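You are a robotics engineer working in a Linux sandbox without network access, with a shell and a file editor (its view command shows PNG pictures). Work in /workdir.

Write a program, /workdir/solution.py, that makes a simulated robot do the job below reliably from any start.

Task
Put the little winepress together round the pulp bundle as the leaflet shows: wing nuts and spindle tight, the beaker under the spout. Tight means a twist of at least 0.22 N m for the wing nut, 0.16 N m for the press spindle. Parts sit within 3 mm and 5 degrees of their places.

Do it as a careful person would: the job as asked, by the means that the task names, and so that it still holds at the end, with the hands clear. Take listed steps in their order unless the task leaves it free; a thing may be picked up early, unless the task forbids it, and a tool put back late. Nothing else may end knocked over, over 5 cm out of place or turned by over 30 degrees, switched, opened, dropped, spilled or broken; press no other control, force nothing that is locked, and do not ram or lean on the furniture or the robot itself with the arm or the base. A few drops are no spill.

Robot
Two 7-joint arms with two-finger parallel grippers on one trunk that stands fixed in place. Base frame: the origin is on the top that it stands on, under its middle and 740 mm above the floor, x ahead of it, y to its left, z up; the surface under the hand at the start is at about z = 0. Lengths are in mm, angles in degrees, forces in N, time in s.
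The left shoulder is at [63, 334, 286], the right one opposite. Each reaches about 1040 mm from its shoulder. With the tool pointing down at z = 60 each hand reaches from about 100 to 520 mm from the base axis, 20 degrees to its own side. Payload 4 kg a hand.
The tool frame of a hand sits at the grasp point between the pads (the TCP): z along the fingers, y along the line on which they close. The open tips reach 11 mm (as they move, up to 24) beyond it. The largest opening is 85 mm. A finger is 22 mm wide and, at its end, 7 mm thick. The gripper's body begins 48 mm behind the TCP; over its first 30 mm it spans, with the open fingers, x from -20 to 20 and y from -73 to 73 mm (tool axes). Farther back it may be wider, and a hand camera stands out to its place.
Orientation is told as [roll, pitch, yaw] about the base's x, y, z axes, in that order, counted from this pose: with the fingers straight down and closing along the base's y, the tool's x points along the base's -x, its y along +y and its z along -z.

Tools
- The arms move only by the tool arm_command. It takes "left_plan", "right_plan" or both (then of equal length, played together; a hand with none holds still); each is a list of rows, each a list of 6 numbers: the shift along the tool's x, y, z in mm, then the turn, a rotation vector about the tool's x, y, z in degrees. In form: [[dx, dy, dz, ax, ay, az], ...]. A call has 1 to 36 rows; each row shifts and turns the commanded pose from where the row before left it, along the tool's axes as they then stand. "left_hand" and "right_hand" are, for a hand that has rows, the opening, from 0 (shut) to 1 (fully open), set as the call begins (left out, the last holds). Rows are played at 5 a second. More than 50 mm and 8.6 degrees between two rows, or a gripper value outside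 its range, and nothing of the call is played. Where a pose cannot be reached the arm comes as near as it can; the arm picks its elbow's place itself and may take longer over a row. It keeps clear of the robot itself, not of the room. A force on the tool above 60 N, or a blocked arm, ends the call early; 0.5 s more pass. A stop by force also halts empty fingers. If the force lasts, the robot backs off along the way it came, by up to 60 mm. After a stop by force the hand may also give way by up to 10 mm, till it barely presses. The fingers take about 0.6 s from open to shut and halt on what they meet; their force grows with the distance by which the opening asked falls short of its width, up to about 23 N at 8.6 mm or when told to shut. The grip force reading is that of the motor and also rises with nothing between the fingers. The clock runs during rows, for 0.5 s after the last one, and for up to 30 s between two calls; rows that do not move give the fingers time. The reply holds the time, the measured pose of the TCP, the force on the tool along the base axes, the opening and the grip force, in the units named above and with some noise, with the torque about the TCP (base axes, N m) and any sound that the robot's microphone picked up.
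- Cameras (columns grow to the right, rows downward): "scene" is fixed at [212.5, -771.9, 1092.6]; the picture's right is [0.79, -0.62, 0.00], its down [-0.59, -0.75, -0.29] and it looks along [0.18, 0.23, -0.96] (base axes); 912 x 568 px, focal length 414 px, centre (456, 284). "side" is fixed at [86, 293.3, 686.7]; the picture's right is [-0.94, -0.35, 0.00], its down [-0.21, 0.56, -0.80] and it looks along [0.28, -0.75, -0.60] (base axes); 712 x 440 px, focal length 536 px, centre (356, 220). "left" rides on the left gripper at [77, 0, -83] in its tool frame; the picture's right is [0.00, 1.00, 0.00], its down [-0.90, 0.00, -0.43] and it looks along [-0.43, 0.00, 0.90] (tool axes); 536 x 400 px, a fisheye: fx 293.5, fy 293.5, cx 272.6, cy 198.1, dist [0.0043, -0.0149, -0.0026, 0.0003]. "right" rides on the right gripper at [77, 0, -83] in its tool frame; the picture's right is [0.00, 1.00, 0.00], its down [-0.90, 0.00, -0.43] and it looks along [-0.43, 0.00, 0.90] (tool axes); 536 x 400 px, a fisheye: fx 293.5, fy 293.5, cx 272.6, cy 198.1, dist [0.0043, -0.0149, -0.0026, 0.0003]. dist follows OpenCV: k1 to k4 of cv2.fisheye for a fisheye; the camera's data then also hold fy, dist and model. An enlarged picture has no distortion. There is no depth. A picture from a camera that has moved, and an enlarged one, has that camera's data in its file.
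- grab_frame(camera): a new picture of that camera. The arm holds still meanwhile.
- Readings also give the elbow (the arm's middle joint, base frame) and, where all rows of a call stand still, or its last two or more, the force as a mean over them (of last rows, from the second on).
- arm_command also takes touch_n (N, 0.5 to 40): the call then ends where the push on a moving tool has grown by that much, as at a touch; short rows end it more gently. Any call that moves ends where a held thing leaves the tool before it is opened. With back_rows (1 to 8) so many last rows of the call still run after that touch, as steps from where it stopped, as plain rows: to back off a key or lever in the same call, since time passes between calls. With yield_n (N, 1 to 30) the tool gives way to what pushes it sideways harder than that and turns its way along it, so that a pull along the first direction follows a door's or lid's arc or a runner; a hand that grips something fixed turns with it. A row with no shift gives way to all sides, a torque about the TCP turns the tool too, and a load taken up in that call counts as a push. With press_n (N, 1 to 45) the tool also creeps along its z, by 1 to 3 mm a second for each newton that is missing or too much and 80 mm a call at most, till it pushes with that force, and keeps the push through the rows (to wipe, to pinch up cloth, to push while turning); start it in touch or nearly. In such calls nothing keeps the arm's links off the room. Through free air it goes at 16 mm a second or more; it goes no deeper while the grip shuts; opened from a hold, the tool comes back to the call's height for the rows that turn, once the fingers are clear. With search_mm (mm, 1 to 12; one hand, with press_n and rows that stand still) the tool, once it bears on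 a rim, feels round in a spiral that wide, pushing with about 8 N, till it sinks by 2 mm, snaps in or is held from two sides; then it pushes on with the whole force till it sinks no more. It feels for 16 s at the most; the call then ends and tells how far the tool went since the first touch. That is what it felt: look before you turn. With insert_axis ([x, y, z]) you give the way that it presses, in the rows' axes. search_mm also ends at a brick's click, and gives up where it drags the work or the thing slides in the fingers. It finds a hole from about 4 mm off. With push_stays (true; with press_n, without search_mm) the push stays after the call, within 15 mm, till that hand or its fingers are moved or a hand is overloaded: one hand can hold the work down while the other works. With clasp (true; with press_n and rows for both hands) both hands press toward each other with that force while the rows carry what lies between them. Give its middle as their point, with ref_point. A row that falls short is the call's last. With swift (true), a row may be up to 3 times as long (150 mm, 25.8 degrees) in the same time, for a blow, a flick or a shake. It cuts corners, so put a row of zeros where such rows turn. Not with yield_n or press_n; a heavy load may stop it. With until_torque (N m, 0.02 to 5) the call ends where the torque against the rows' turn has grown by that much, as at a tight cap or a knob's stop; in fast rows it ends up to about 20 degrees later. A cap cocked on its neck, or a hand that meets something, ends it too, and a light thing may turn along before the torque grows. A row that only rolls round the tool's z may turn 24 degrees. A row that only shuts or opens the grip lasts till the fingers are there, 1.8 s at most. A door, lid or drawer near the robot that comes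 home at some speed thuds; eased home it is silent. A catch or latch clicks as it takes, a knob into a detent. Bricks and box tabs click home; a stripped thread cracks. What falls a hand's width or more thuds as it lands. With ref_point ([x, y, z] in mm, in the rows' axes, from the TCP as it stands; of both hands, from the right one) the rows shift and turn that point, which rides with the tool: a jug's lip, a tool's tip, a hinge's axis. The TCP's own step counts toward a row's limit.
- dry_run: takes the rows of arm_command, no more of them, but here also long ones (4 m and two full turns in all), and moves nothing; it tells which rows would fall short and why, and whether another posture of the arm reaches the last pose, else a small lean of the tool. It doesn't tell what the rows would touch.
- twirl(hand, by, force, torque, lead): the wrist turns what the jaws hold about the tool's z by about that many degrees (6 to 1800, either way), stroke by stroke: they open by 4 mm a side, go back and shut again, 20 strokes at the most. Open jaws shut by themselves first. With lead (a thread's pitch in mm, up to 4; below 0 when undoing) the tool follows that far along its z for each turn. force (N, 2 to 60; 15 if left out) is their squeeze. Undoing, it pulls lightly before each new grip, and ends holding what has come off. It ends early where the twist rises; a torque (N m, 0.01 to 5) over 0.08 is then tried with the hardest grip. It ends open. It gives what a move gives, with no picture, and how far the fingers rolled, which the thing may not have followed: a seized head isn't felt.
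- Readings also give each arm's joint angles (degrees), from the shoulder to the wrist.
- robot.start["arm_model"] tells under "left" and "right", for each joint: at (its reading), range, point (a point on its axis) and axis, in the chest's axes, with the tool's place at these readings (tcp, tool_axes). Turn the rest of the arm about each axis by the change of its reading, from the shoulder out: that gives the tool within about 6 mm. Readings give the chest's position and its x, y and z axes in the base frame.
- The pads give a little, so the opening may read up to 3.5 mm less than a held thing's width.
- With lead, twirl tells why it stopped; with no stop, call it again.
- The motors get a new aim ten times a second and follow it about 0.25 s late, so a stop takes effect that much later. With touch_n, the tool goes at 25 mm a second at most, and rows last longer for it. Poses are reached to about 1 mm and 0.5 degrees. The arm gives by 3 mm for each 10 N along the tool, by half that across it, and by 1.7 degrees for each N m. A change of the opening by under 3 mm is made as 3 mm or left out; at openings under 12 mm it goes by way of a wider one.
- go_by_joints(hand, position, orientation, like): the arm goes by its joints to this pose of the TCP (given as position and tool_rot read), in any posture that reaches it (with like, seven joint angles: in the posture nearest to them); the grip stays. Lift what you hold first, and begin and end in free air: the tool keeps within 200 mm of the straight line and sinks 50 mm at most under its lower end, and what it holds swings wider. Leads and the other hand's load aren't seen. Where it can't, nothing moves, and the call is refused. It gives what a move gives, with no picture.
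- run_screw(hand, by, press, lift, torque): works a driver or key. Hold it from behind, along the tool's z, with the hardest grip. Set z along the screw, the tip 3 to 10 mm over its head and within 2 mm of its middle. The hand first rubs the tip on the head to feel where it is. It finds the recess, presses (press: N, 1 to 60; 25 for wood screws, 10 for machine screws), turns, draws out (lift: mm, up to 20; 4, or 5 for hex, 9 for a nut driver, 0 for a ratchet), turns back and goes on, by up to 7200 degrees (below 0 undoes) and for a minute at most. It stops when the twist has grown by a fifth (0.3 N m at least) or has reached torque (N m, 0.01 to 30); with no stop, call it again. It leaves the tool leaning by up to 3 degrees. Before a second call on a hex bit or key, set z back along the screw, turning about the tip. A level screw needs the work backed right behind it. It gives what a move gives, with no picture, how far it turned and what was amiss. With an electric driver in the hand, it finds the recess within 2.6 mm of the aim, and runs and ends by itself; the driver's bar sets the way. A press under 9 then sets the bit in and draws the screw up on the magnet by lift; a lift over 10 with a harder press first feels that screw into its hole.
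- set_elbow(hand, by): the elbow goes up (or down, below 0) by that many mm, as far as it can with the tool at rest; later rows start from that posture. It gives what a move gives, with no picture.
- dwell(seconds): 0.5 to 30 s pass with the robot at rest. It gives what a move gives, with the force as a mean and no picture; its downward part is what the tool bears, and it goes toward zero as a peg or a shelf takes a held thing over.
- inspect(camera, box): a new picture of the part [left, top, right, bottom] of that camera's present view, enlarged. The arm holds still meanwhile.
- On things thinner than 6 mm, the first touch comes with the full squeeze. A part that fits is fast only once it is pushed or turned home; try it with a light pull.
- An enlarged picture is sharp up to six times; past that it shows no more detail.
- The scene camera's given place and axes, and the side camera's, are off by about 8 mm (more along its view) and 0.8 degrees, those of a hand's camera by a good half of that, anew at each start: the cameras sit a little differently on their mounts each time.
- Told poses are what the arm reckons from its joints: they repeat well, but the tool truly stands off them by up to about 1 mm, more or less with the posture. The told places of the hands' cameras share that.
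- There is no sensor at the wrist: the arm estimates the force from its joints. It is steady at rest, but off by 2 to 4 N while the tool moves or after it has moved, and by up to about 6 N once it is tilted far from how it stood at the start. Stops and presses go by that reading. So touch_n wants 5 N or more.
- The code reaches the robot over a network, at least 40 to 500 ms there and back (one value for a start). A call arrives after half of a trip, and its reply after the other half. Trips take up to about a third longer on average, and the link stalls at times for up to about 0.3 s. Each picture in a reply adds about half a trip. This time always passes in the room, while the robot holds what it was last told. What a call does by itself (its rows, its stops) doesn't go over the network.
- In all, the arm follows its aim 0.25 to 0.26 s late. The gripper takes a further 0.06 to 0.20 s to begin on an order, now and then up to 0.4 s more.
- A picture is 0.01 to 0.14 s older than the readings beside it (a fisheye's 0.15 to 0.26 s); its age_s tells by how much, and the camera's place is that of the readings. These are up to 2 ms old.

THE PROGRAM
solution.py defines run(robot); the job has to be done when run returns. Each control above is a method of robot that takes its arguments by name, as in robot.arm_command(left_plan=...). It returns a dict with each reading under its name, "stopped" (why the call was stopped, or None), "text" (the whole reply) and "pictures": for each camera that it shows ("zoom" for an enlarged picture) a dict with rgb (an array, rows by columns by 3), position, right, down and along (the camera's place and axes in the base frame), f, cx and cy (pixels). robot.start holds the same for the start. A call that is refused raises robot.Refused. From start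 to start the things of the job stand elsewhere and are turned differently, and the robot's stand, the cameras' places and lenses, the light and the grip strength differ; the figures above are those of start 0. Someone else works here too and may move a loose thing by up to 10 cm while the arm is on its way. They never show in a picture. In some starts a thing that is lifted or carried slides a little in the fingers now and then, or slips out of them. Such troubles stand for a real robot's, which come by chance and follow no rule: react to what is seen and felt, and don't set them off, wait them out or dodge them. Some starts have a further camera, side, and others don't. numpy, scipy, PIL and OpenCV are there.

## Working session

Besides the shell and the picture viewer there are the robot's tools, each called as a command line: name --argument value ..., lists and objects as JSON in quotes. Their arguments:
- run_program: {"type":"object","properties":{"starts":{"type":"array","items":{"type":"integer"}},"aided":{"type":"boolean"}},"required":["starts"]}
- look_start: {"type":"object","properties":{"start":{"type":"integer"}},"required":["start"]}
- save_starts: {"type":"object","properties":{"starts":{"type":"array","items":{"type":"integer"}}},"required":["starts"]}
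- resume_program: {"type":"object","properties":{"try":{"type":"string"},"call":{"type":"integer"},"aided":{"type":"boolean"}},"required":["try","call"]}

Start 0 reads:
time: 0.0
left_position: [535.9, -90.3, 285.9]
left_tool_rot: [0.0, 0.0, 0.0]
left_force: [0.0, 0.0, 0.0]
left_torque: [0.0, 0.0, 0.0]
left_grip_width: 85.1
left_grip_force: 0.0
left_joint angles: [37.1, 51.0, -16.1, 32.2, 12.6, 97.6, 134.2]
left_elbow: [323.0, 137.9, 552.0]
right_position: [381.0, -497.5, 354.5]
right_tool_rot: [0.0, 0.0, 0.0]
right_force: [0.0, 0.0, 0.0]
right_torque: [0.0, 0.0, 0.0]
right_grip_width: 85.1
right_grip_force: 0.0
right_joint angles: [0.3, 7.0, 32.5, 91.2, -3.8, 83.0, -147.5]
right_elbow: [113.9, -336.1, 703.1]
chest position: [0.0, 0.1, 285.7]
chest axes: [[1.0, 0.0, 0.0], [0.0, 1.0, 0.0], [0.0, 0.0, 1.0]]
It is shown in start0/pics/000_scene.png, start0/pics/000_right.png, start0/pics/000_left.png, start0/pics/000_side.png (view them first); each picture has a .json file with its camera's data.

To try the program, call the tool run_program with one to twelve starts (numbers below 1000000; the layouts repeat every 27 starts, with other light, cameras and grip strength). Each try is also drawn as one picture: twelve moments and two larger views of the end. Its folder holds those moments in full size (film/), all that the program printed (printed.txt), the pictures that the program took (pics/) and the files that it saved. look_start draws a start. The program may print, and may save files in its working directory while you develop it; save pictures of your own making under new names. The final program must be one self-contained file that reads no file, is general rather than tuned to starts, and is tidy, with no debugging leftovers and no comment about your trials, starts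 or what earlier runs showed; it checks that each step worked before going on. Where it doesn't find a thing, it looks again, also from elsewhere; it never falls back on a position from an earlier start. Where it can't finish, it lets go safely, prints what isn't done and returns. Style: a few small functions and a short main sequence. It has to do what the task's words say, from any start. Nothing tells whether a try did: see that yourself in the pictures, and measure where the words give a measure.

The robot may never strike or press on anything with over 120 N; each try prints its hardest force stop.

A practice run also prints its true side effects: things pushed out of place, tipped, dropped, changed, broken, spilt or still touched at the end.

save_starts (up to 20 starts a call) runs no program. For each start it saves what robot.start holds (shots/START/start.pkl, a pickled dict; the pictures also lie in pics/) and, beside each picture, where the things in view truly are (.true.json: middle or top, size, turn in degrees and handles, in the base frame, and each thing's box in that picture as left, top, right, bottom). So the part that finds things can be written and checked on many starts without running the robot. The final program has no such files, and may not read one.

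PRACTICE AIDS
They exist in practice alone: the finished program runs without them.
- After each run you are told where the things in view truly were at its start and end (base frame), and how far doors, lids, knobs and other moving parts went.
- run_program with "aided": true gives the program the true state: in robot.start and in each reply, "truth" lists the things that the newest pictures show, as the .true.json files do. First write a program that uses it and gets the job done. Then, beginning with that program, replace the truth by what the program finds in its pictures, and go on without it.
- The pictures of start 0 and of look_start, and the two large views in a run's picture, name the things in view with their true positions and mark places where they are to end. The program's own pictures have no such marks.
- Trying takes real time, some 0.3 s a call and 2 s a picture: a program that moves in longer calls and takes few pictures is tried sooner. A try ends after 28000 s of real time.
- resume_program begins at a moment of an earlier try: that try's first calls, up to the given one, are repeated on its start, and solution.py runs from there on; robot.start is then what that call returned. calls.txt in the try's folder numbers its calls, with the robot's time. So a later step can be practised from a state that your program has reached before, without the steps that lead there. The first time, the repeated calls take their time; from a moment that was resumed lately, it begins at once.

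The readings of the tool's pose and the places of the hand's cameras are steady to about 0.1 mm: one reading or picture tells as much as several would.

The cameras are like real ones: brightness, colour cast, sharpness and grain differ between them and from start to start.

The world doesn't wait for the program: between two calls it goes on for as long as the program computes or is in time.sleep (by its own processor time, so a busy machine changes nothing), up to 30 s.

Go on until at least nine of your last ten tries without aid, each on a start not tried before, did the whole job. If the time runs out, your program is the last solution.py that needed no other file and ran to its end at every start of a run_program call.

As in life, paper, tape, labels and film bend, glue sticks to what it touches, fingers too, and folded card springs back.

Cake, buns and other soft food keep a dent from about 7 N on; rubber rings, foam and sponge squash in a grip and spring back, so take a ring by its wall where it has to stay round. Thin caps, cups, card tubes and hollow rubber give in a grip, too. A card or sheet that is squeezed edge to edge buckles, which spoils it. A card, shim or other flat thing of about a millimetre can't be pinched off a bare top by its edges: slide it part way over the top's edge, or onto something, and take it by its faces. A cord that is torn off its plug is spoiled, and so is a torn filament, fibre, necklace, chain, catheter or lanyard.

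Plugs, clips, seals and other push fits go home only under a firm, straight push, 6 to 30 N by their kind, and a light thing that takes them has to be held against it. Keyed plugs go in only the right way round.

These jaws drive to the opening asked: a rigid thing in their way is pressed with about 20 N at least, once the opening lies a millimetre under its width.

```bash
cd /workdir; ls -laR . | head -50; cat start0/pics/*.json | head -150; nproc; free -g
```

```text
.:
total 16
drwxr-xr-x  4 agent agent 4096 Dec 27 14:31 .
drwxr-xr-x 22 root  root  4096 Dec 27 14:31 ..
drwxr-xr-x  2 agent agent 4096 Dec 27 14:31 pics
drwxr-xr-x  3 agent agent 4096 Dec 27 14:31 start0

./pics:
total 8
drwxr-xr-x 2 agent agent 4096 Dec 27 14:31 .
drwxr-xr-x 4 agent agent 4096 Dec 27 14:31 ..

./start0:
total 12
drwxr-xr-x 3 agent agent 4096 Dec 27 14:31 .
drwxr-xr-x 4 agent agent 4096 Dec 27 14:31 ..
drwxr-xr-x 2 agent agent 4096 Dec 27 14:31 pics

./start0/pics:
total 1992
drwxr-xr-x 2 agent agent   4096 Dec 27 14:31 .
drwxr-xr-x 3 agent agent   4096 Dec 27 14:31 ..
-rw-r--r-- 1 agent agent    268 Jan  1  1970 000_left.json
-rw-r--r-- 1 agent agent 353357 Jan  1  1970 000_left.png
-rw-r--r-- 1 agent agent    269 Jan  1  1970 000_right.json
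-rw-r--r-- 1 agent agent 315115 Jan  1  1970 000_right.png
-rw-r--r-- 1 agent agent    196 Jan  1  1970 000_scene.json
-rw-r--r-- 1 agent agent 882304 Jan  1  1970 000_scene.png
-rw-r--r-- 1 agent agent    194 Jan  1  1970 000_side.json
-rw-r--r-- 1 agent agent 455342 Jan  1  1970 000_side.png
{"position": [458.5, -90.4, 367.7], "right": [-0.0014, 1.0, -0.0007], "down": [0.9019, 0.0016, 0.4319], "along": [0.4319, -0.0, -0.9019], "f": 293.5, "cx": 272.6, "cy": 198.1, "fy": 293.5, "dist": [0.0043, -0.0149, -0.0026, 0.0003], "model": "fisheye", "age_s": 0.202}{"position": [304.5, -497.3, 438.2], "right": [-0.001, 1.0, 0.0004], "down": [0.9023, 0.0008, 0.4311], "along": [0.4311, 0.0008, -0.9023], "f": 293.5, "cx": 272.6, "cy": 198.1, "fy": 293.5, "dist": [0.0043, -0.0149, -0.0026, 0.0003], "model": "fisheye", "age_s": 0.253}{"position": [212.5, -771.9, 1092.6], "right": [0.7876, -0.6162, 0.0], "down": [-0.5901, -0.7543, -0.288], "along": [0.1774, 0.2268, -0.9576], "f": 413.9, "cx": 456.0, "cy": 284.0, "age_s": 0.124}{"position": [86.0, 293.3, 686.7], "right": [-0.9371, -0.3491, 0.0], "down": [-0.2078, 0.5578, -0.8036], "along": [0.2805, -0.753, -0.5952], "f": 536.3, "cx": 356.0, "cy": 220.0, "age_s": 0.124}2
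               total        used        free      shared  buff/cache   available
Mem:               3           0           3           0           0           3
Swap:              0           0           0
```

View /workdir/start0/pics/000_scene.png

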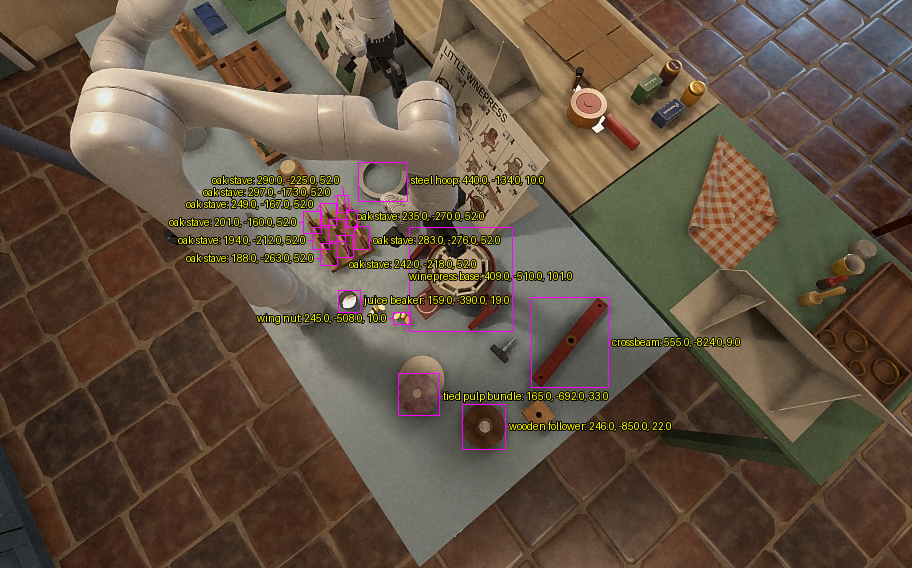

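View /workdir/start0/pics/000_right.png

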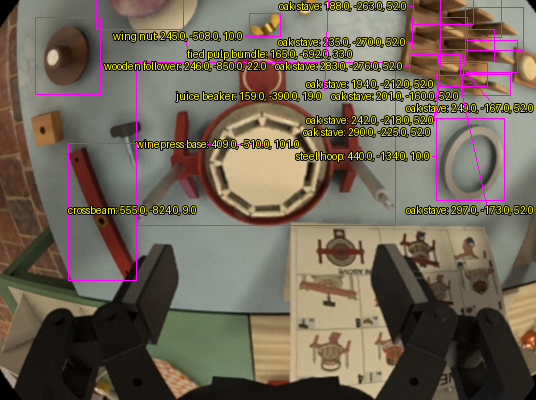

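View /workdir/start0/pics/000_left.png

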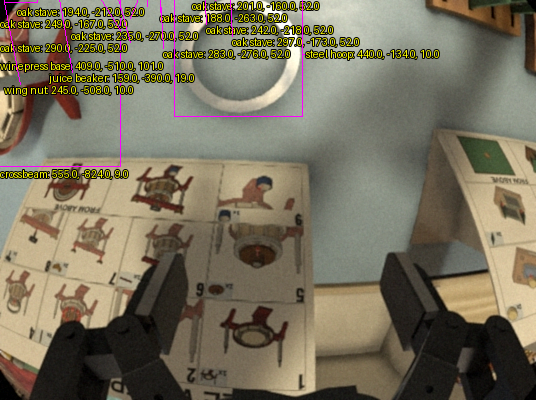

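View /workdir/start0/pics/000_side.png

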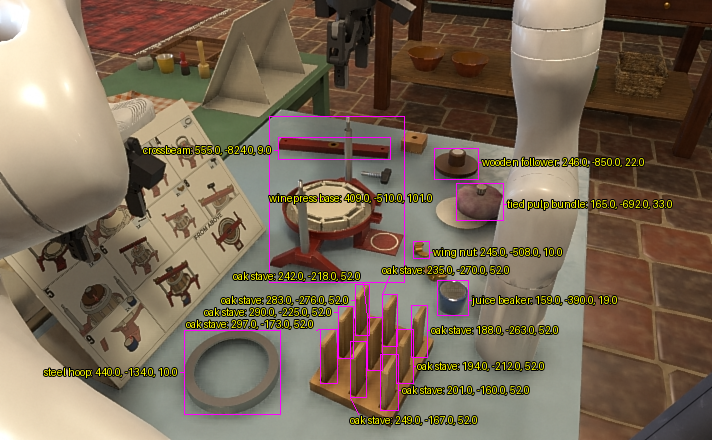

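save_starts --starts '[0,1,2,3,4,5,6,7,8,9,10,11,12,13,14,15,16,17,18,19]'

```text
shots/0: start.pkl, pics/000_scene.true.json, pics/000_right.true.json, pics/000_left.true.json, pics/000_side.true.json
shots/1: start.pkl, pics/000_scene.true.json, pics/000_right.true.json, pics/000_left.true.json, pics/000_side.true.json
shots/2: start.pkl, pics/000_scene.true.json, pics/000_right.true.json, pics/000_left.true.json, pics/000_side.true.json
shots/3: start.pkl, pics/000_scene.true.json, pics/000_right.true.json, pics/000_left.true.json, pics/000_side.true.json
shots/4: start.pkl, pics/000_scene.true.json, pics/000_right.true.json, pics/000_left.true.json, pics/000_side.true.json
shots/5: start.pkl, pics/000_scene.true.json, pics/000_right.true.json, pics/000_left.true.json, pics/000_side.true.json
shots/6: start.pkl, pics/000_scene.true.json, pics/000_right.true.json, pics/000_left.true.json, pics/000_side.true.json
shots/7: start.pkl, pics/000_scene.true.json, pics/000_right.true.json, pics/000_left.true.json, pics/000_side.true.json
shots/8: start.pkl, pics/000_scene.true.json, pics/000_right.true.json, pics/000_left.true.json, pics/000_side.true.json
shots/9: start.pkl, pics/000_scene.true.json, pics/000_right.true.json, pics/000_left.true.json, pics/000_side.true.json
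shots/10: start.pkl, pics/000_scene.true.json, pics/000_right.true.json, pics/000_left.true.json, pics/000_side.true.json
shots/11: start.pkl, pics/000_scene.true.json, pics/000_right.true.json, pics/000_left.true.json, pics/000_side.true.json
shots/12: start.pkl, pics/000_scene.true.json, pics/000_right.true.json, pics/000_left.true.json, pics/000_side.true.json
shots/13: start.pkl, pics/000_scene.true.json, pics/000_right.true.json, pics/000_left.true.json, pics/000_side.true.json
shots/14: start.pkl, pics/000_scene.true.json, pics/000_right.true.json, pics/000_left.true.json, pics/000_side.true.json
shots/15: start.pkl, pics/000_scene.true.json, pics/000_right.true.json, pics/000_left.true.json, pics/000_side.true.json
shots/16: start.pkl, pics/000_scene.true.json, pics/000_right.true.json, pics/000_left.true.json, pics/000_side.true.json
shots/17: start.pkl, pics/000_scene.true.json, pics/000_right.true.json, pics/000_left.true.json, pics/000_side.true.json
shots/18: start.pkl, pics/000_scene.true.json, pics/000_right.true.json, pics/000_left.true.json, pics/000_side.true.json
shots/19: start.pkl, pics/000_scene.true.json, pics/000_right.true.json, pics/000_left.true.json, pics/000_side.true.json
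```

save_starts --starts '[20,21,22,23,24,25,26]'

```text
shots/20: start.pkl, pics/000_scene.true.json, pics/000_right.true.json, pics/000_left.true.json, pics/000_side.true.json
shots/21: start.pkl, pics/000_scene.true.json, pics/000_right.true.json, pics/000_left.true.json, pics/000_side.true.json
shots/22: start.pkl, pics/000_scene.true.json, pics/000_right.true.json, pics/000_left.true.json, pics/000_side.true.json
shots/23: start.pkl, pics/000_scene.true.json, pics/000_right.true.json, pics/000_left.true.json, pics/000_side.true.json
shots/24: start.pkl, pics/000_scene.true.json, pics/000_right.true.json, pics/000_left.true.json, pics/000_side.true.json
shots/25: start.pkl, pics/000_scene.true.json, pics/000_right.true.json, pics/000_left.true.json, pics/000_side.true.json
shots/26: start.pkl, pics/000_scene.true.json, pics/000_right.true.json, pics/000_left.true.json, pics/000_side.true.json
```

```bash
cd /workdir; ls -R shots/0; cat shots/0/pics/000_scene.true.json; echo; python3 -c "
import pickle
s=pickle.load(open('shots/0/start.pkl','rb'))
for k,v in s.items():
    if k=='pictures':
        for c,p in v.items(): print(c,{a:(b if a!='rgb' else b.shape) for a,b in p.items()})
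    else: print(k,v)
"; python3 -V; pip list 2>/dev/null
```

```text
shots/0:
pics
start.pkl

shots/0/pics:
000_left.json
000_left.png
000_left.true.json
000_right.json
000_right.png
000_right.true.json
000_scene.json
000_scene.png
000_scene.true.json
000_side.json
000_side.png
000_side.true.json
{"time_s": 0.0, "things": [{"name": "winepress base", "centre": [409.0, -510.0, 101.0], "size": [278.0, 242.0, 202.0], "yaw": -87.0, "tilt": 0, "foot_top_z": [0.0, 202.0], "box": [409, 227, 512, 331]}, {"name": "oak stave", "centre": [201.0, -160.0, 52.0], "size": [34.0, 9.0, 94.0], "yaw": -98.0, "tilt": 0, "foot_top_z": [5.0, 99.0], "box": [303, 211, 321, 233]}, {"name": "oak stave", "centre": [194.0, -212.0, 52.0], "size": [34.0, 9.0, 94.0], "yaw": -98.0, "tilt": 0, "foot_top_z": [5.0, 99.0], "box": [312, 227, 329, 249]}, {"name": "oak stave", "centre": [188.0, -263.0, 52.0], "size": [34.0, 9.0, 94.0], "yaw": -98.0, "tilt": 0, "foot_top_z": [5.0, 99.0], "box": [320, 243, 337, 265]}, {"name": "oak stave", "centre": [249.0, -167.0, 52.0], "size": [34.0, 9.0, 94.0], "yaw": -98.0, "tilt": 0, "foot_top_z": [5.0, 99.0], "box": [320, 203, 336, 225]}, {"name": "oak stave", "centre": [242.0, -218.0, 52.0], "size": [34.0, 9.0, 94.0], "yaw": -98.0, "tilt": 0, "foot_top_z": [5.0, 99.0], "box": [329, 219, 345, 241]}, {"name": "oak stave", "centre": [235.0, -270.0, 52.0], "size": [34.0, 9.0, 94.0], "yaw": -98.0, "tilt": 0, "foot_top_z": [5.0, 99.0], "box": [337, 235, 353, 257]}, {"name": "oak stave", "centre": [297.0, -173.0, 52.0], "size": [34.0, 9.0, 94.0], "yaw": -98.0, "tilt": 0, "foot_top_z": [5.0, 99.0], "box": [337, 195, 348, 212]}, {"name": "oak stave", "centre": [290.0, -225.0, 52.0], "size": [34.0, 9.0, 94.0], "yaw": -98.0, "tilt": 0, "foot_top_z": [5.0, 99.0], "box": [346, 210,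 357, 227]}, {"name": "oak stave", "centre": [283.0, -276.0, 52.0], "size": [34.0, 9.0, 94.0], "yaw": -98.0, "tilt": 0, "foot_top_z": [5.0, 99.0], "box": [354, 226, 369, 249]}, {"name": "tied pulp bundle", "centre": [165.0, -692.0, 33.0], "size": [101.0, 101.0, 55.0], "yaw": 40.0, "tilt": 0, "foot_top_z": [6.0, 61.0], "box": [398, 373, 439, 415]}, {"name": "steel hoop", "centre": [440.0, -134.0, 10.0], "size": [143.0, 143.0, 19.0], "yaw": -72.0, "tilt": 0, "foot_top_z": [0.0, 19.0], "box": [358, 162, 407, 201]}, {"name": "wooden follower", "centre": [246.0, -850.0, 22.0], "size": [106.0, 106.0, 44.0], "yaw": -82.0, "tilt": 0, "foot_top_z": [0.0, 45.0], "box": [462, 404, 505, 449]}, {"name": "crossbeam", "centre": [555.0, -824.0, 9.0], "size": [282.0, 34.0, 18.0], "yaw": -169.0, "tilt": 0, "foot_top_z": [0.0, 18.0], "box": [531, 297, 608, 387]}, {"name": "juice beaker", "centre": [159.0, -390.0, 19.0], "size": [50.0, 48.0, 38.0], "yaw": -33.0, "tilt": 0, "foot_top_z": [0.0, 38.0], "box": [338, 290, 360, 312]}, {"name": "wing nut", "centre": [245.0, -508.0, 10.0], "size": [46.0, 19.0, 23.0], "yaw": -59.0, "tilt": 90, "foot_top_z": [0.0, 19.0], "box": [393, 312, 410, 324]}]}
stopped None
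text time: 0.0
left_position: [535.9, -90.3, 285.9]
left_tool_rot: [0.0, 0.0, 0.0]
left_force: [0.0, 0.0, 0.0]
left_torque: [0.0, 0.0, 0.0]
left_grip_width: 85.1
left_grip_force: 0.0
left_joint angles: [37.1, 51.0, -16.1, 32.2, 12.6, 97.6, 134.2]
left_elbow: [323.0, 137.9, 552.0]
right_position: [381.0, -497.5, 354.5]
right_tool_rot: [0.0, 0.0, 0.0]
right_force: [0.0, 0.0, 0.0]
right_torque: [0.0, 0.0, 0.0]
right_grip_width: 85.1
right_grip_force: 0.0
right_joint angles: [0.3, 7.0, 32.5, 91.2, -3.8, 83.0, -147.5]
right_elbow: [113.9, -336.1, 703.1]
chest position: [0.0, 0.1, 285.7]
chest axes: [[1.0, 0.0, 0.0], [0.0, 1.0, 0.0], [0.0, 0.0, 1.0]]
time 0.0
left_position [535.9, -90.3, 285.9]
left_tool_rot [0.0, 0.0, 0.0]
left_force [0.0, 0.0, 0.0]
left_torque [0.0, 0.0, 0.0]
left_grip_width 85.1
left_grip_force 0.0
left_joint angles [37.1, 51.0, -16.1, 32.2, 12.6, 97.6, 134.2]
left_elbow [323.0, 137.9, 552.0]
right_position [381.0, -497.5, 354.5]
right_tool_rot [0.0, 0.0, 0.0]
right_force [0.0, 0.0, 0.0]
right_torque [0.0, 0.0, 0.0]
right_grip_width 85.1
right_grip_force 0.0
right_joint angles [0.3, 7.0, 32.5, 91.2, -3.8, 83.0, -147.5]
right_elbow [113.9, -336.1, 703.1]
chest position [0.0, 0.1, 285.7]
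chest axes [[1.0, 0.0, 0.0], [0.0, 1.0, 0.0], [0.0, 0.0, 1.0]]
scene {'position': array([ 212.5, -771.9, 1092.6]), 'right': array([ 0.7876, -0.6162,  0.    ]), 'down': array([-0.5901, -0.7543, -0.288 ]), 'along': array([ 0.1774,  0.2268, -0.9576]), 'f': 413.9, 'cx': 456.0, 'cy': 284.0, 'age_s': 0.124, 'rgb': (568, 912, 3)}
right {'position': array([ 304.5, -497.3,  438.2]), 'right': array([-1.e-03,  1.e+00,  4.e-04]), 'down': array([9.023e-01, 8.000e-04, 4.311e-01]), 'along': array([ 4.311e-01,  8.000e-04, -9.023e-01]), 'f': 293.5, 'cx': 272.6, 'cy': 198.1, 'fy': 293.5, 'dist': array([ 0.0043, -0.0149, -0.0026,  0.0003]), 'model': 'fisheye', 'age_s': 0.253, 'rgb': (400, 536, 3)}
left {'position': array([458.5, -90.4, 367.7]), 'right': array([-1.4e-03,  1.0e+00, -7.0e-04]), 'down': array([0.9019, 0.0016, 0.4319]), 'along': array([ 0.4319, -0.    , -0.9019]), 'f': 293.5, 'cx': 272.6, 'cy': 198.1, 'fy': 293.5, 'dist': array([ 0.0043, -0.0149, -0.0026,  0.0003]), 'model': 'fisheye', 'age_s': 0.202, 'rgb': (400, 536, 3)}
side {'position': array([ 86. , 293.3, 686.7]), 'right': array([-0.9371, -0.3491,  0.    ]), 'down': array([-0.2078,  0.5578, -0.8036]), 'along': array([ 0.2805, -0.753 , -0.5952]), 'f': 536.3, 'cx': 356.0, 'cy': 220.0, 'age_s': 0.124, 'rgb': (440, 712, 3)}
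arm_model {'left': {'at': [37.15, 51.01, -16.13, 32.24, 12.57, 97.64, 134.23], 'range': [[-175.0, 175.0], [-126.0, 126.0], [-175.0, 175.0], [2.0, 145.0], [-175.0, 175.0], [-117.0, 117.0], [-175.0, 175.0]], 'point': [[60.0, 330.0, -128.3], [63.2, 334.3, 0.0], [197.4, 240.6, 132.4], [323.2, 137.7, 266.1], [462.7, -14.5, 295.4], [535.9, -89.8, 309.6], [535.8, -90.1, 142.1]], 'axis': [[0.0, 0.0, -1.0], [0.6039, 0.7971, 0.0], [0.6196, -0.4694, 0.6291], [0.7194, 0.6601, -0.216], [0.6915, -0.7099, 0.1338], [0.7163, 0.6978, -0.0002], [0.0004, -0.0007, -1.0]], 'slides': [False, False, False, False, False, False, False], 'tcp': [535.9, -90.2, 0.1], 'tool_axes': [[-1.0, -0.0003, -0.0004], [-0.0003, 1.0, -0.0007], [0.0004, -0.0007, -1.0]]}, 'right': {'at': [0.32, 6.96, 32.5, 91.18, -3.76, 82.99, -147.55], 'range': [[-175.0, 175.0], [-126.0, 126.0], [-175.0, 175.0], [2.0, 145.0], [-175.0, 175.0], [-117.0, 117.0], [-175.0, 175.0]], 'point': [[60.0, -330.0, -128.3], [60.0, -335.4, 0.0], [85.6, -341.6, 208.9], [114.4, -336.1, 417.3], [292.3, -441.6, 391.3], [381.2, -497.9, 378.3], [381.2, -497.7, 210.9]], 'axis': [[0.0, 0.0, 1.0], [-0.0057, 1.0, 0.0], [-0.1211, -0.0007, -0.9926], [0.5285, 0.8464, -0.0651], [-0.8376, 0.5324, 0.1226], [0.5365, 0.8439, 0.0001], [0.0004, -0.0004, 1.0]], 'slides': [False, False, False, False, False, False, False], 'tcp': [381.1, -497.6, 68.8], 'tool_axes': [[-1.0, -0.0001, 0.0004], [-0.0001, 1.0, 0.0004], [-0.0004, 0.0004, -1.0]]}}
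Python 3.13.15
```

```bash
cd /workdir; python3 -c "
import numpy, scipy, cv2, PIL; print(numpy.__version__, scipy.__version__, cv2.__version__, PIL.__version__)
import importlib
for m in ['torch','sklearn','matplotlib','skimage','numba','mujoco']:
    try: importlib.import_module(m); print(m,'yes')
    except Exception as e: print(m,'no')
"; which gcc g++ cc; python3 -c "
import json,glob,pickle
for s in range(27):
    st=pickle.load(open(f'shots/{s}/start.pkl','rb'))
    T={}
    for f in glob.glob(f'shots/{s}/pics/*.true.json'):
        for t in json.load(open(f))['things']:
            T[(t['name'],tuple(t['centre']))]=t
    print('---',s,list(st['pictures']),st['left_position'],st['right_position'],st['chest position'], st['pictures']['scene']['position'])
    ns=[t for k,t in T.items() if k[0]=='oak stave']
    print('  staves',len(ns),[round(sum(t['centre'][i] for t in ns)/len(ns)) for i in range(3)],ns[0]['yaw'],ns[0]['size'])
    for k,t in sorted(T.items()):
        if k[0]!='oak stave': print('  ',t['name'],t['centre'],t['size'],t['yaw'],t['tilt'],t['foot_top_z'], {a:b for a,b in t.items() if a not in ['name','centre','size','yaw','tilt','foot_top_z','box']} or '')
" > all_truth.txt; head -130 all_truth.txt
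```

```text
2.3.5 1.16.1 4.12.0 12.3.0
torch no
sklearn no
matplotlib no
skimage no
numba no
mujoco yes
--- 0 ['scene', 'right', 'left', 'side'] [535.9, -90.3, 285.9] [381.0, -497.5, 354.5] [0.0, 0.1, 285.7] [ 212.5 -771.9 1092.6]
  staves 9 [242, -218, 52] -98.0 [34.0, 9.0, 94.0]
   crossbeam [555.0, -824.0, 9.0] [282.0, 34.0, 18.0] -169.0 0 [0.0, 18.0] 
   juice beaker [159.0, -390.0, 19.0] [50.0, 48.0, 38.0] -33.0 0 [0.0, 38.0] 
   steel hoop [440.0, -134.0, 10.0] [143.0, 143.0, 19.0] -72.0 0 [0.0, 19.0] 
   tied pulp bundle [165.0, -692.0, 33.0] [101.0, 101.0, 55.0] 40.0 0 [6.0, 61.0] 
   winepress base [409.0, -510.0, 101.0] [278.0, 242.0, 202.0] -87.0 0 [0.0, 202.0] 
   wing nut [245.0, -508.0, 10.0] [46.0, 19.0, 23.0] -59.0 90 [0.0, 19.0] 
   wooden follower [246.0, -850.0, 22.0] [106.0, 106.0, 44.0] -82.0 0 [0.0, 45.0] 
--- 1 ['scene', 'right', 'left', 'side'] [456.2, -60.2, 390.7] [411.4, -473.9, 349.7] [-0.1, 0.1, 286.0] [ 171.9 -730.5 1527.3]
  staves 9 [259, -229, 52] -107.0 [34.0, 9.0, 94.0]
   crossbeam [652.0, -713.0, 9.0] [282.0, 34.0, 18.0] 141.0 0 [0.0, 18.0] 
   juice beaker [133.0, -447.0, 19.0] [50.0, 48.0, 38.0] -38.0 0 [0.0, 38.0] 
   steel hoop [435.0, -245.0, 10.0] [143.0, 143.0, 19.0] -90.0 0 [0.0, 19.0] 
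   tied pulp bundle [345.0, -763.0, 34.0] [101.0, 101.0, 55.0] -99.0 0 [6.0, 61.0] 
   winepress base [377.0, -517.0, 101.0] [278.0, 242.0, 202.0] -89.0 0 [0.0, 202.0] 
   wing nut [192.0, -591.0, 10.0] [46.0, 19.0, 23.0] -36.0 90 [0.0, 19.0] 
   wooden follower [80.0, -817.0, 22.0] [106.0, 106.0, 44.0] -103.0 0 [0.0, 45.0] 
--- 2 ['scene', 'right', 'left', 'side'] [369.9, -71.0, 357.9] [455.6, -512.5, 362.9] [-0.0, -0.1, 285.8] [  53.2 -265.9 1490.6]
  staves 9 [217, -231, 52] -123.0 [34.0, 9.0, 94.0]
   crossbeam [445.0, -825.0, 9.0] [282.0, 34.0, 18.0] -90.0 0 [0.0, 18.0] 
   juice beaker [177.0, -491.0, 19.0] [50.0, 48.0, 38.0] -62.0 0 [0.0, 38.0] 
   steel hoop [452.0, -207.0, 10.0] [143.0, 143.0, 19.0] -82.0 0 [0.0, 19.0] 
   tied pulp bundle [325.0, -754.0, 34.0] [101.0, 101.0, 55.0] -85.0 0 [6.0, 61.0] 
   winepress base [365.0, -503.0, 101.0] [278.0, 242.0, 202.0] -95.0 0 [0.0, 202.0] 
   wing nut [206.0, -711.0, 10.0] [46.0, 19.0, 23.0] 136.0 90 [0.0, 19.0] 
   wooden follower [155.0, -909.0, 22.0] [106.0, 106.0, 44.0] -158.0 0 [0.0, 45.0] 
--- 3 ['scene', 'right', 'left', 'side'] [458.0, -48.6, 391.5] [360.6, -513.0, 376.2] [-0.0, 0.2, 285.8] [ -56.9 -419.4 1141.8]
  staves 9 [186, -39, 52] -73.0 [34.0, 9.0, 94.0]
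   crossbeam [572.0, -519.0, 9.0] [282.0, 34.0, 18.0] 174.0 0 [0.0, 18.0] 
   juice beaker [245.0, -740.0, 19.0] [50.0, 48.0, 38.0] 44.0 0 [0.0, 38.0] 
   steel hoop [409.0, -12.0, 10.0] [143.0, 143.0, 19.0] -112.0 0 [0.0, 19.0] 
   tied pulp bundle [267.0, -543.0, 34.0] [101.0, 101.0, 55.0] -103.0 0 [6.0, 61.0] 
   winepress base [347.0, -323.0, 101.0] [278.0, 242.0, 202.0] 1.0 0 [0.0, 202.0] 
   wing nut [380.0, -533.0, 10.0] [46.0, 19.0, 23.0] -46.0 90 [0.0, 19.0] 
   wooden follower [82.0, -671.0, 22.0] [106.0, 106.0, 44.0] 145.0 0 [0.0, 45.0] 
--- 4 ['scene', 'right', 'left', 'side'] [455.3, -65.9, 390.6] [347.9, -521.7, 370.0] [-0.0, -0.0, 285.8] [ 533.6 -232.  1118.1]
  staves 9 [200, -191, 52] -94.0 [34.0, 9.0, 94.0]
   crossbeam [445.0, -775.0, 9.0] [282.0, 34.0, 18.0] -90.0 0 [0.0, 18.0] 
   juice beaker [174.0, -401.0, 19.0] [50.0, 48.0, 38.0] 111.0 0 [0.0, 38.0] 
   steel hoop [425.0, -165.0, 10.0] [143.0, 143.0, 19.0] 28.0 0 [0.0, 19.0] 
   tied pulp bundle [87.0, -629.0, 28.0] [101.0, 101.0, 55.0] 20.0 0 [0.0, 55.0] 
   winepress base [354.0, -451.0, 101.0] [278.0, 242.0, 202.0] -89.0 0 [0.0, 202.0] 
   wing nut [352.0, -666.0, 10.0] [46.0, 19.0, 23.0] -49.0 90 [0.0, 19.0] 
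   wooden follower [242.0, -896.0, 22.0] [106.0, 106.0, 44.0] 22.0 0 [0.0, 45.0] 
--- 5 ['scene', 'right', 'left', 'side'] [459.6, -14.9, 390.5] [417.4, -518.2, 349.3] [0.1, -0.0, 285.7] [  85.  -671.7 1188.7]
  staves 9 [267, -214, 52] -96.0 [34.0, 9.0, 94.0]
   crossbeam [573.0, -727.0, 9.0] [282.0, 34.0, 18.0] -12.0 0 [0.0, 18.0] 
   juice beaker [142.0, -460.0, 19.0] [50.0, 48.0, 38.0] 123.0 0 [0.0, 38.0] 
   steel hoop [451.0, -198.0, 10.0] [143.0, 143.0, 19.0] -168.0 0 [0.0, 19.0] 
   tied pulp bundle [105.0, -679.0, 28.0] [101.0, 101.0, 55.0] 152.0 0 [0.0, 55.0] 
   winepress base [365.0, -497.0, 101.0] [278.0, 242.0, 202.0] -92.0 0 [0.0, 202.0] 
   wing nut [571.0, -619.0, 10.0] [46.0, 19.0, 23.0] -138.0 90 [0.0, 19.0] 
   wooden follower [165.0, -929.0, 22.0] [106.0, 106.0, 44.0] 180.0 0 [0.0, 45.0] 
--- 6 ['scene', 'right', 'left', 'side'] [457.9, -41.7, 363.4] [410.7, -577.0, 310.2] [-0.1, 0.1, 285.8] [-123.7 -265.6 1427.3]
  staves 9 [218, -196, 52] -91.0 [34.0, 9.0, 94.0]
   crossbeam [533.0, -661.0, 9.0] [282.0, 34.0, 18.0] -92.0 0 [0.0, 18.0] 
   juice beaker [68.0, -541.0, 19.0] [50.0, 48.0, 38.0] 5.0 0 [0.0, 38.0] 
   steel hoop [396.0, -171.0, 10.0] [143.0, 143.0, 19.0] 78.0 0 [0.0, 19.0] 
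   tied pulp bundle [24.0, -693.0, 28.0] [101.0, 101.0, 55.0] -123.0 0 [0.0, 55.0] 
   winepress base [344.0, -451.0, 101.0] [278.0, 242.0, 202.0] -86.0 0 [0.0, 202.0] 
   wing nut [400.0, -752.0, 10.0] [46.0, 19.0, 23.0] 168.0 90 [0.0, 19.0] 
   wooden follower [196.0, -852.0, 22.0] [106.0, 106.0, 44.0] 177.0 0 [0.0, 45.0] 
--- 7 ['scene', 'right', 'left', 'side'] [457.6, -48.1, 391.8] [405.9, -504.0, 292.4] [-0.1, 0.1, 285.8] [-102.8 -345.1 1498.3]
  staves 9 [230, -214, 52] -100.0 [34.0, 9.0, 94.0]
   crossbeam [506.0, -822.0, 9.0] [282.0, 34.0, 18.0] -92.0 0 [0.0, 18.0] 
   juice beaker [145.0, -632.0, 19.0] [50.0, 48.0, 38.0] 35.0 0 [0.0, 38.0] 
   steel hoop [457.0, -152.0, 10.0] [143.0, 143.0, 19.0] 0.0 0 [0.0, 19.0] 
   tied pulp bundle [97.0, -772.0, 28.0] [101.0, 101.0, 55.0] 72.0 0 [0.0, 55.0] 
   winepress base [349.0, -487.0, 101.0] [278.0, 242.0, 202.0] -87.0 0 [0.0, 202.0] 
   wing nut [355.0, -693.0, 10.0] [46.0, 19.0, 23.0] 30.0 90 [0.0, 19.0] 
   wooden follower [150.0, -921.0, 22.0] [106.0, 106.0, 44.0] 24.0 0 [0.0, 45.0] 
--- 8 ['scene', 'right', 'left', 'side'] [457.1, -49.4, 392.1] [451.2, -546.8, 282.6] [0.0, 0.0, 285.6] [ 479.6 -376.1 1503.9]
  staves 9 [203, -98, 52] -95.0 [34.0, 9.0, 94.0]
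   crossbeam [399.0, -686.0, 9.0] [282.0, 34.0, 18.0] -89.0 0 [0.0, 18.0] 
   juice beaker [92.0, -234.0, 19.0] [50.0, 48.0, 38.0] 29.0 0 [0.0, 38.0] 
   steel hoop [370.0, -85.0, 10.0] [143.0, 143.0, 19.0] -89.0 0 [0.0, 19.0] 
   tied pulp bundle [77.0, -455.0, 28.0] [101.0, 101.0, 55.0] 86.0 0 [0.0, 55.0] 
   winepress base [317.0, -362.0, 101.0] [278.0, 242.0, 202.0] 101.0 0 [0.0, 202.0] 
   wing nut [572.0, -557.0, 10.0] [46.0, 19.0, 23.0] 119.0 90 [0.0, 19.0] 
   wooden follower [155.0, -775.0, 22.0] [106.0, 106.0, 44.0] -86.0 0 [0.0, 45.0] 
--- 9 ['scene', 'right', 'left', 'side'] [543.5, -9.6, 302.0] [420.9, -621.1, 307.1] [0.0, 0.2, 285.8] [  49.1 -153.3 1095.7]
  staves 9 [196, -54, 52] -112.0 [34.0, 9.0, 94.0]
   crossbeam [515.0, -652.0, 9.0] [282.0, 34.0, 18.0] -1.0 0 [0.0, 18.0] 
   juice beaker [136.0, -441.0, 19.0] [50.0, 48.0, 38.0] -42.0 0 [0.0, 38.0] 
   steel hoop [390.0, -107.0, 10.0] [143.0, 143.0, 19.0] -101.0 0 [0.0, 19.0] 
   tied pulp bundle [65.0, -572.0, 28.0] [101.0, 101.0, 55.0] 159.0 0 [0.0, 55.0] 
   winepress base [344.0, -376.0, 101.0] [278.0, 242.0, 202.0] -95.0 0 [0.0, 202.0] 
   wing nut [549.0, -533.0, 10.0] [46.0, 19.0, 23.0] 151.0 90 [0.0, 19.0] 
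   wooden follower [214.0, -762.0, 22.0] [106.0, 106.0, 44.0] -82.0 0 [0.0, 45.0] 
--- 10 ['scene', 'right', 'left', 'side'] [543.0, -21.8, 289.8] [380.0, -498.8, 387.3] [-0.0, -0.2, 285.7] [-288.4 -249.7 1481.9]
  staves 9 [172, -181, 52] -90.0 [34.0, 9.0, 94.0]
   crossbeam [523.0, -698.0, 9.0] [282.0, 34.0, 18.0] -90.0 0 [0.0, 18.0] 
   juice beaker [145.0, -432.0, 19.0] [50.0, 48.0, 38.0] -75.0 0 [0.0, 38.0] 
   steel hoop [372.0, -197.0, 10.0] [143.0, 143.0, 19.0] -57.0 0 [0.0, 19.0] 
   tied pulp bundle [254.0, -736.0, 33.0] [101.0, 101.0, 55.0] -86.0 0 [6.0, 61.0] 
   winepress base [313.0, -460.0, 101.0] [278.0, 242.0, 202.0] -90.0 0 [0.0, 202.0] 
   wing nut [108.0, -568.0, 10.0] [46.0, 19.0, 23.0] -45.0 90 [0.0, 19.0] 
   wooden follower [14.0, -789.0, 22.0] [106.0, 106.0, 44.0] 8.0 0 [0.0, 45.0] 
--- 11 ['scene', 'right', 'left', 'side'] [456.1, -58.6, 390.6] [403.2, -489.5, 291.6] [-0.1, 0.1, 285.8] [ 529.3 -400.3 1113.1]
  staves 9 [212, -169, 52] -96.0 [34.0, 9.0, 94.0]
   crossbeam [388.0, -769.0, 9.0] [282.0, 34.0, 18.0] -88.0 0 [0.0, 18.0] 
   juice beaker [135.0, -743.0, 19.0] [50.0, 48.0, 38.0] -130.0 0 [0.0, 38.0] 
   steel hoop [389.0, -197.0, 10.0] [143.0, 143.0, 19.0] -94.0 0 [0.0, 19.0] 
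   tied pulp bundle [271.0, -736.0, 34.0] [101.0, 101.0, 55.0] -80.0 0 [6.0, 61.0] 
   winepress base [296.0, -442.0, 101.0] [278.0, 242.0, 202.0] -93.0 0 [0.0, 202.0] 
   wing nut [236.0, -891.0, 10.0] [46.0, 19.0, 23.0] -97.0 90 [0.0, 19.0] 
   wooden follower [586.0, -654.0, 22.0] [106.0, 106.0, 44.0] 18.0 0 [0.0, 45.0] 
--- 12 ['scene', 'right', 'left', 'side'] [541.9, -31.6, 305.1] [375.1, -393.1, 335.2] [0.1, 0.1, 286.0] [ 266.3 -641.  1565.1]
  staves 9 [233, -209, 52] -91.0 [34.0, 9.0, 94.0]
   crossbeam [501.0, -791.0, 9.0] [282.0, 34.0, 18.0] -115.0 0 [0.0, 18.0] 
   juice beaker [382.0, -736.0, 19.0] [50.0, 48.0, 38.0] 77.0 0 [0.0, 38.0] 
   steel hoop [411.0, -192.0, 10.0] [143.0, 143.0, 19.0] -111.0 0 [0.0, 19.0] 
   tied pulp bundle [115.0, -568.0, 28.0] [101.0, 101.0, 55.0] -178.0 0 [0.0, 55.0] 
   winepress base [333.0, -469.0, 101.0] [278.0, 242.0, 202.0] -88.0 0 [0.0, 202.0] 
   wing nut [579.0, -447.0, 10.0] [46.0, 19.0, 23.0] -136.0 90 [0.0, 19.0] 
   wooden follower [198.0, -890.0, 22.0] [106.0, 106.0, 44.0] 139.0 0 [0.0, 45.0] 
--- 13 ['scene', 'right', 'left', 'side'] [542.4, -38.4, 310.8] [484.7, -591.4, 286.9] [-0.1, -0.0, 285.8] [-179.4 -165.3 1419.4]
  staves 9 [198, -197, 52] -93.0 [34.0, 9.0, 94.0]
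   crossbeam [433.0, -744.0, 9.0] [282.0, 34.0, 18.0] -90.0 0 [0.0, 18.0] 
   juice beaker [180.0, -401.0, 19.0] [50.0, 48.0, 38.0] -148.0 0 [0.0, 38.0] 
   steel hoop [387.0, -106.0, 10.0] [143.0, 143.0, 19.0] -104.0 0 [0.0, 19.0] 
   tied pulp bundle [134.0, -632.0, 32.0] [101.0, 101.0, 55.0] 38.0 6 [-3.0, 67.0] 
   winepress base [412.0, -395.0, 101.0] [278.0, 242.0, 202.0] -90.0 0 [0.0, 202.0] 
   wing nut [137.0, -535.0, 10.0] [46.0, 19.0, 23.0] 179.0 90 [0.0, 19.0] 
   wooden follower [225.0, -828.0, 22.0] [106.0, 106.0, 44.0] -78.0 0 [0.0, 45.0] 
--- 14 ['scene', 'right', 'left', 'side'] [543.2, -19.6, 294.5] [413.0, -471.4, 358.2] [-0.0, -0.1, 285.9] [  95.9   77.9 1116.6]
  staves 9 [229, 190, 52] -97.0 [34.0, 9.0, 94.0]
   crossbeam [607.0, -299.0, 9.0] [282.0, 34.0, 18.0] 0.0 0 [0.0, 18.0] 
   juice beaker [127.0, -503.0, 19.0] [50.0, 48.0, 38.0] 58.0 0 [0.0, 38.0] which: no gcc in (/usr/local/sbin:/usr/local/bin:/usr/sbin:/usr/bin:/sbin:/bin)
which: no g++ in (/usr/local/sbin:/usr/local/bin:/usr/sbin:/usr/bin:/sbin:/bin)
which: no cc in (/usr/local/sbin:/usr/local/bin:/usr/sbin:/usr/bin:/sbin:/bin)
```

```bash
cd /workdir; mkdir -p my; python3 -c "
import pickle,cv2,numpy as np
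for g in range(3):
    ims=[]
    for s in range(g*9,g*9+9):
        st=pickle.load(open(f'shots/{s}/start.pkl','rb'))
        im=cv2.resize(st['pictures']['scene']['rgb'][:,:,::-1],(660,411),interpolation=cv2.INTER_AREA)
        cv2.putText(im,str(s),(5,25),0,0.9,(0,255,255),2)
        ims.append(im)
    cv2.imwrite(f'my/scenes{g}.png',np.vstack([np.hstack(ims[i*3:i*3+3]) for i in range(3)]))
"
```

```text
(no output)
```

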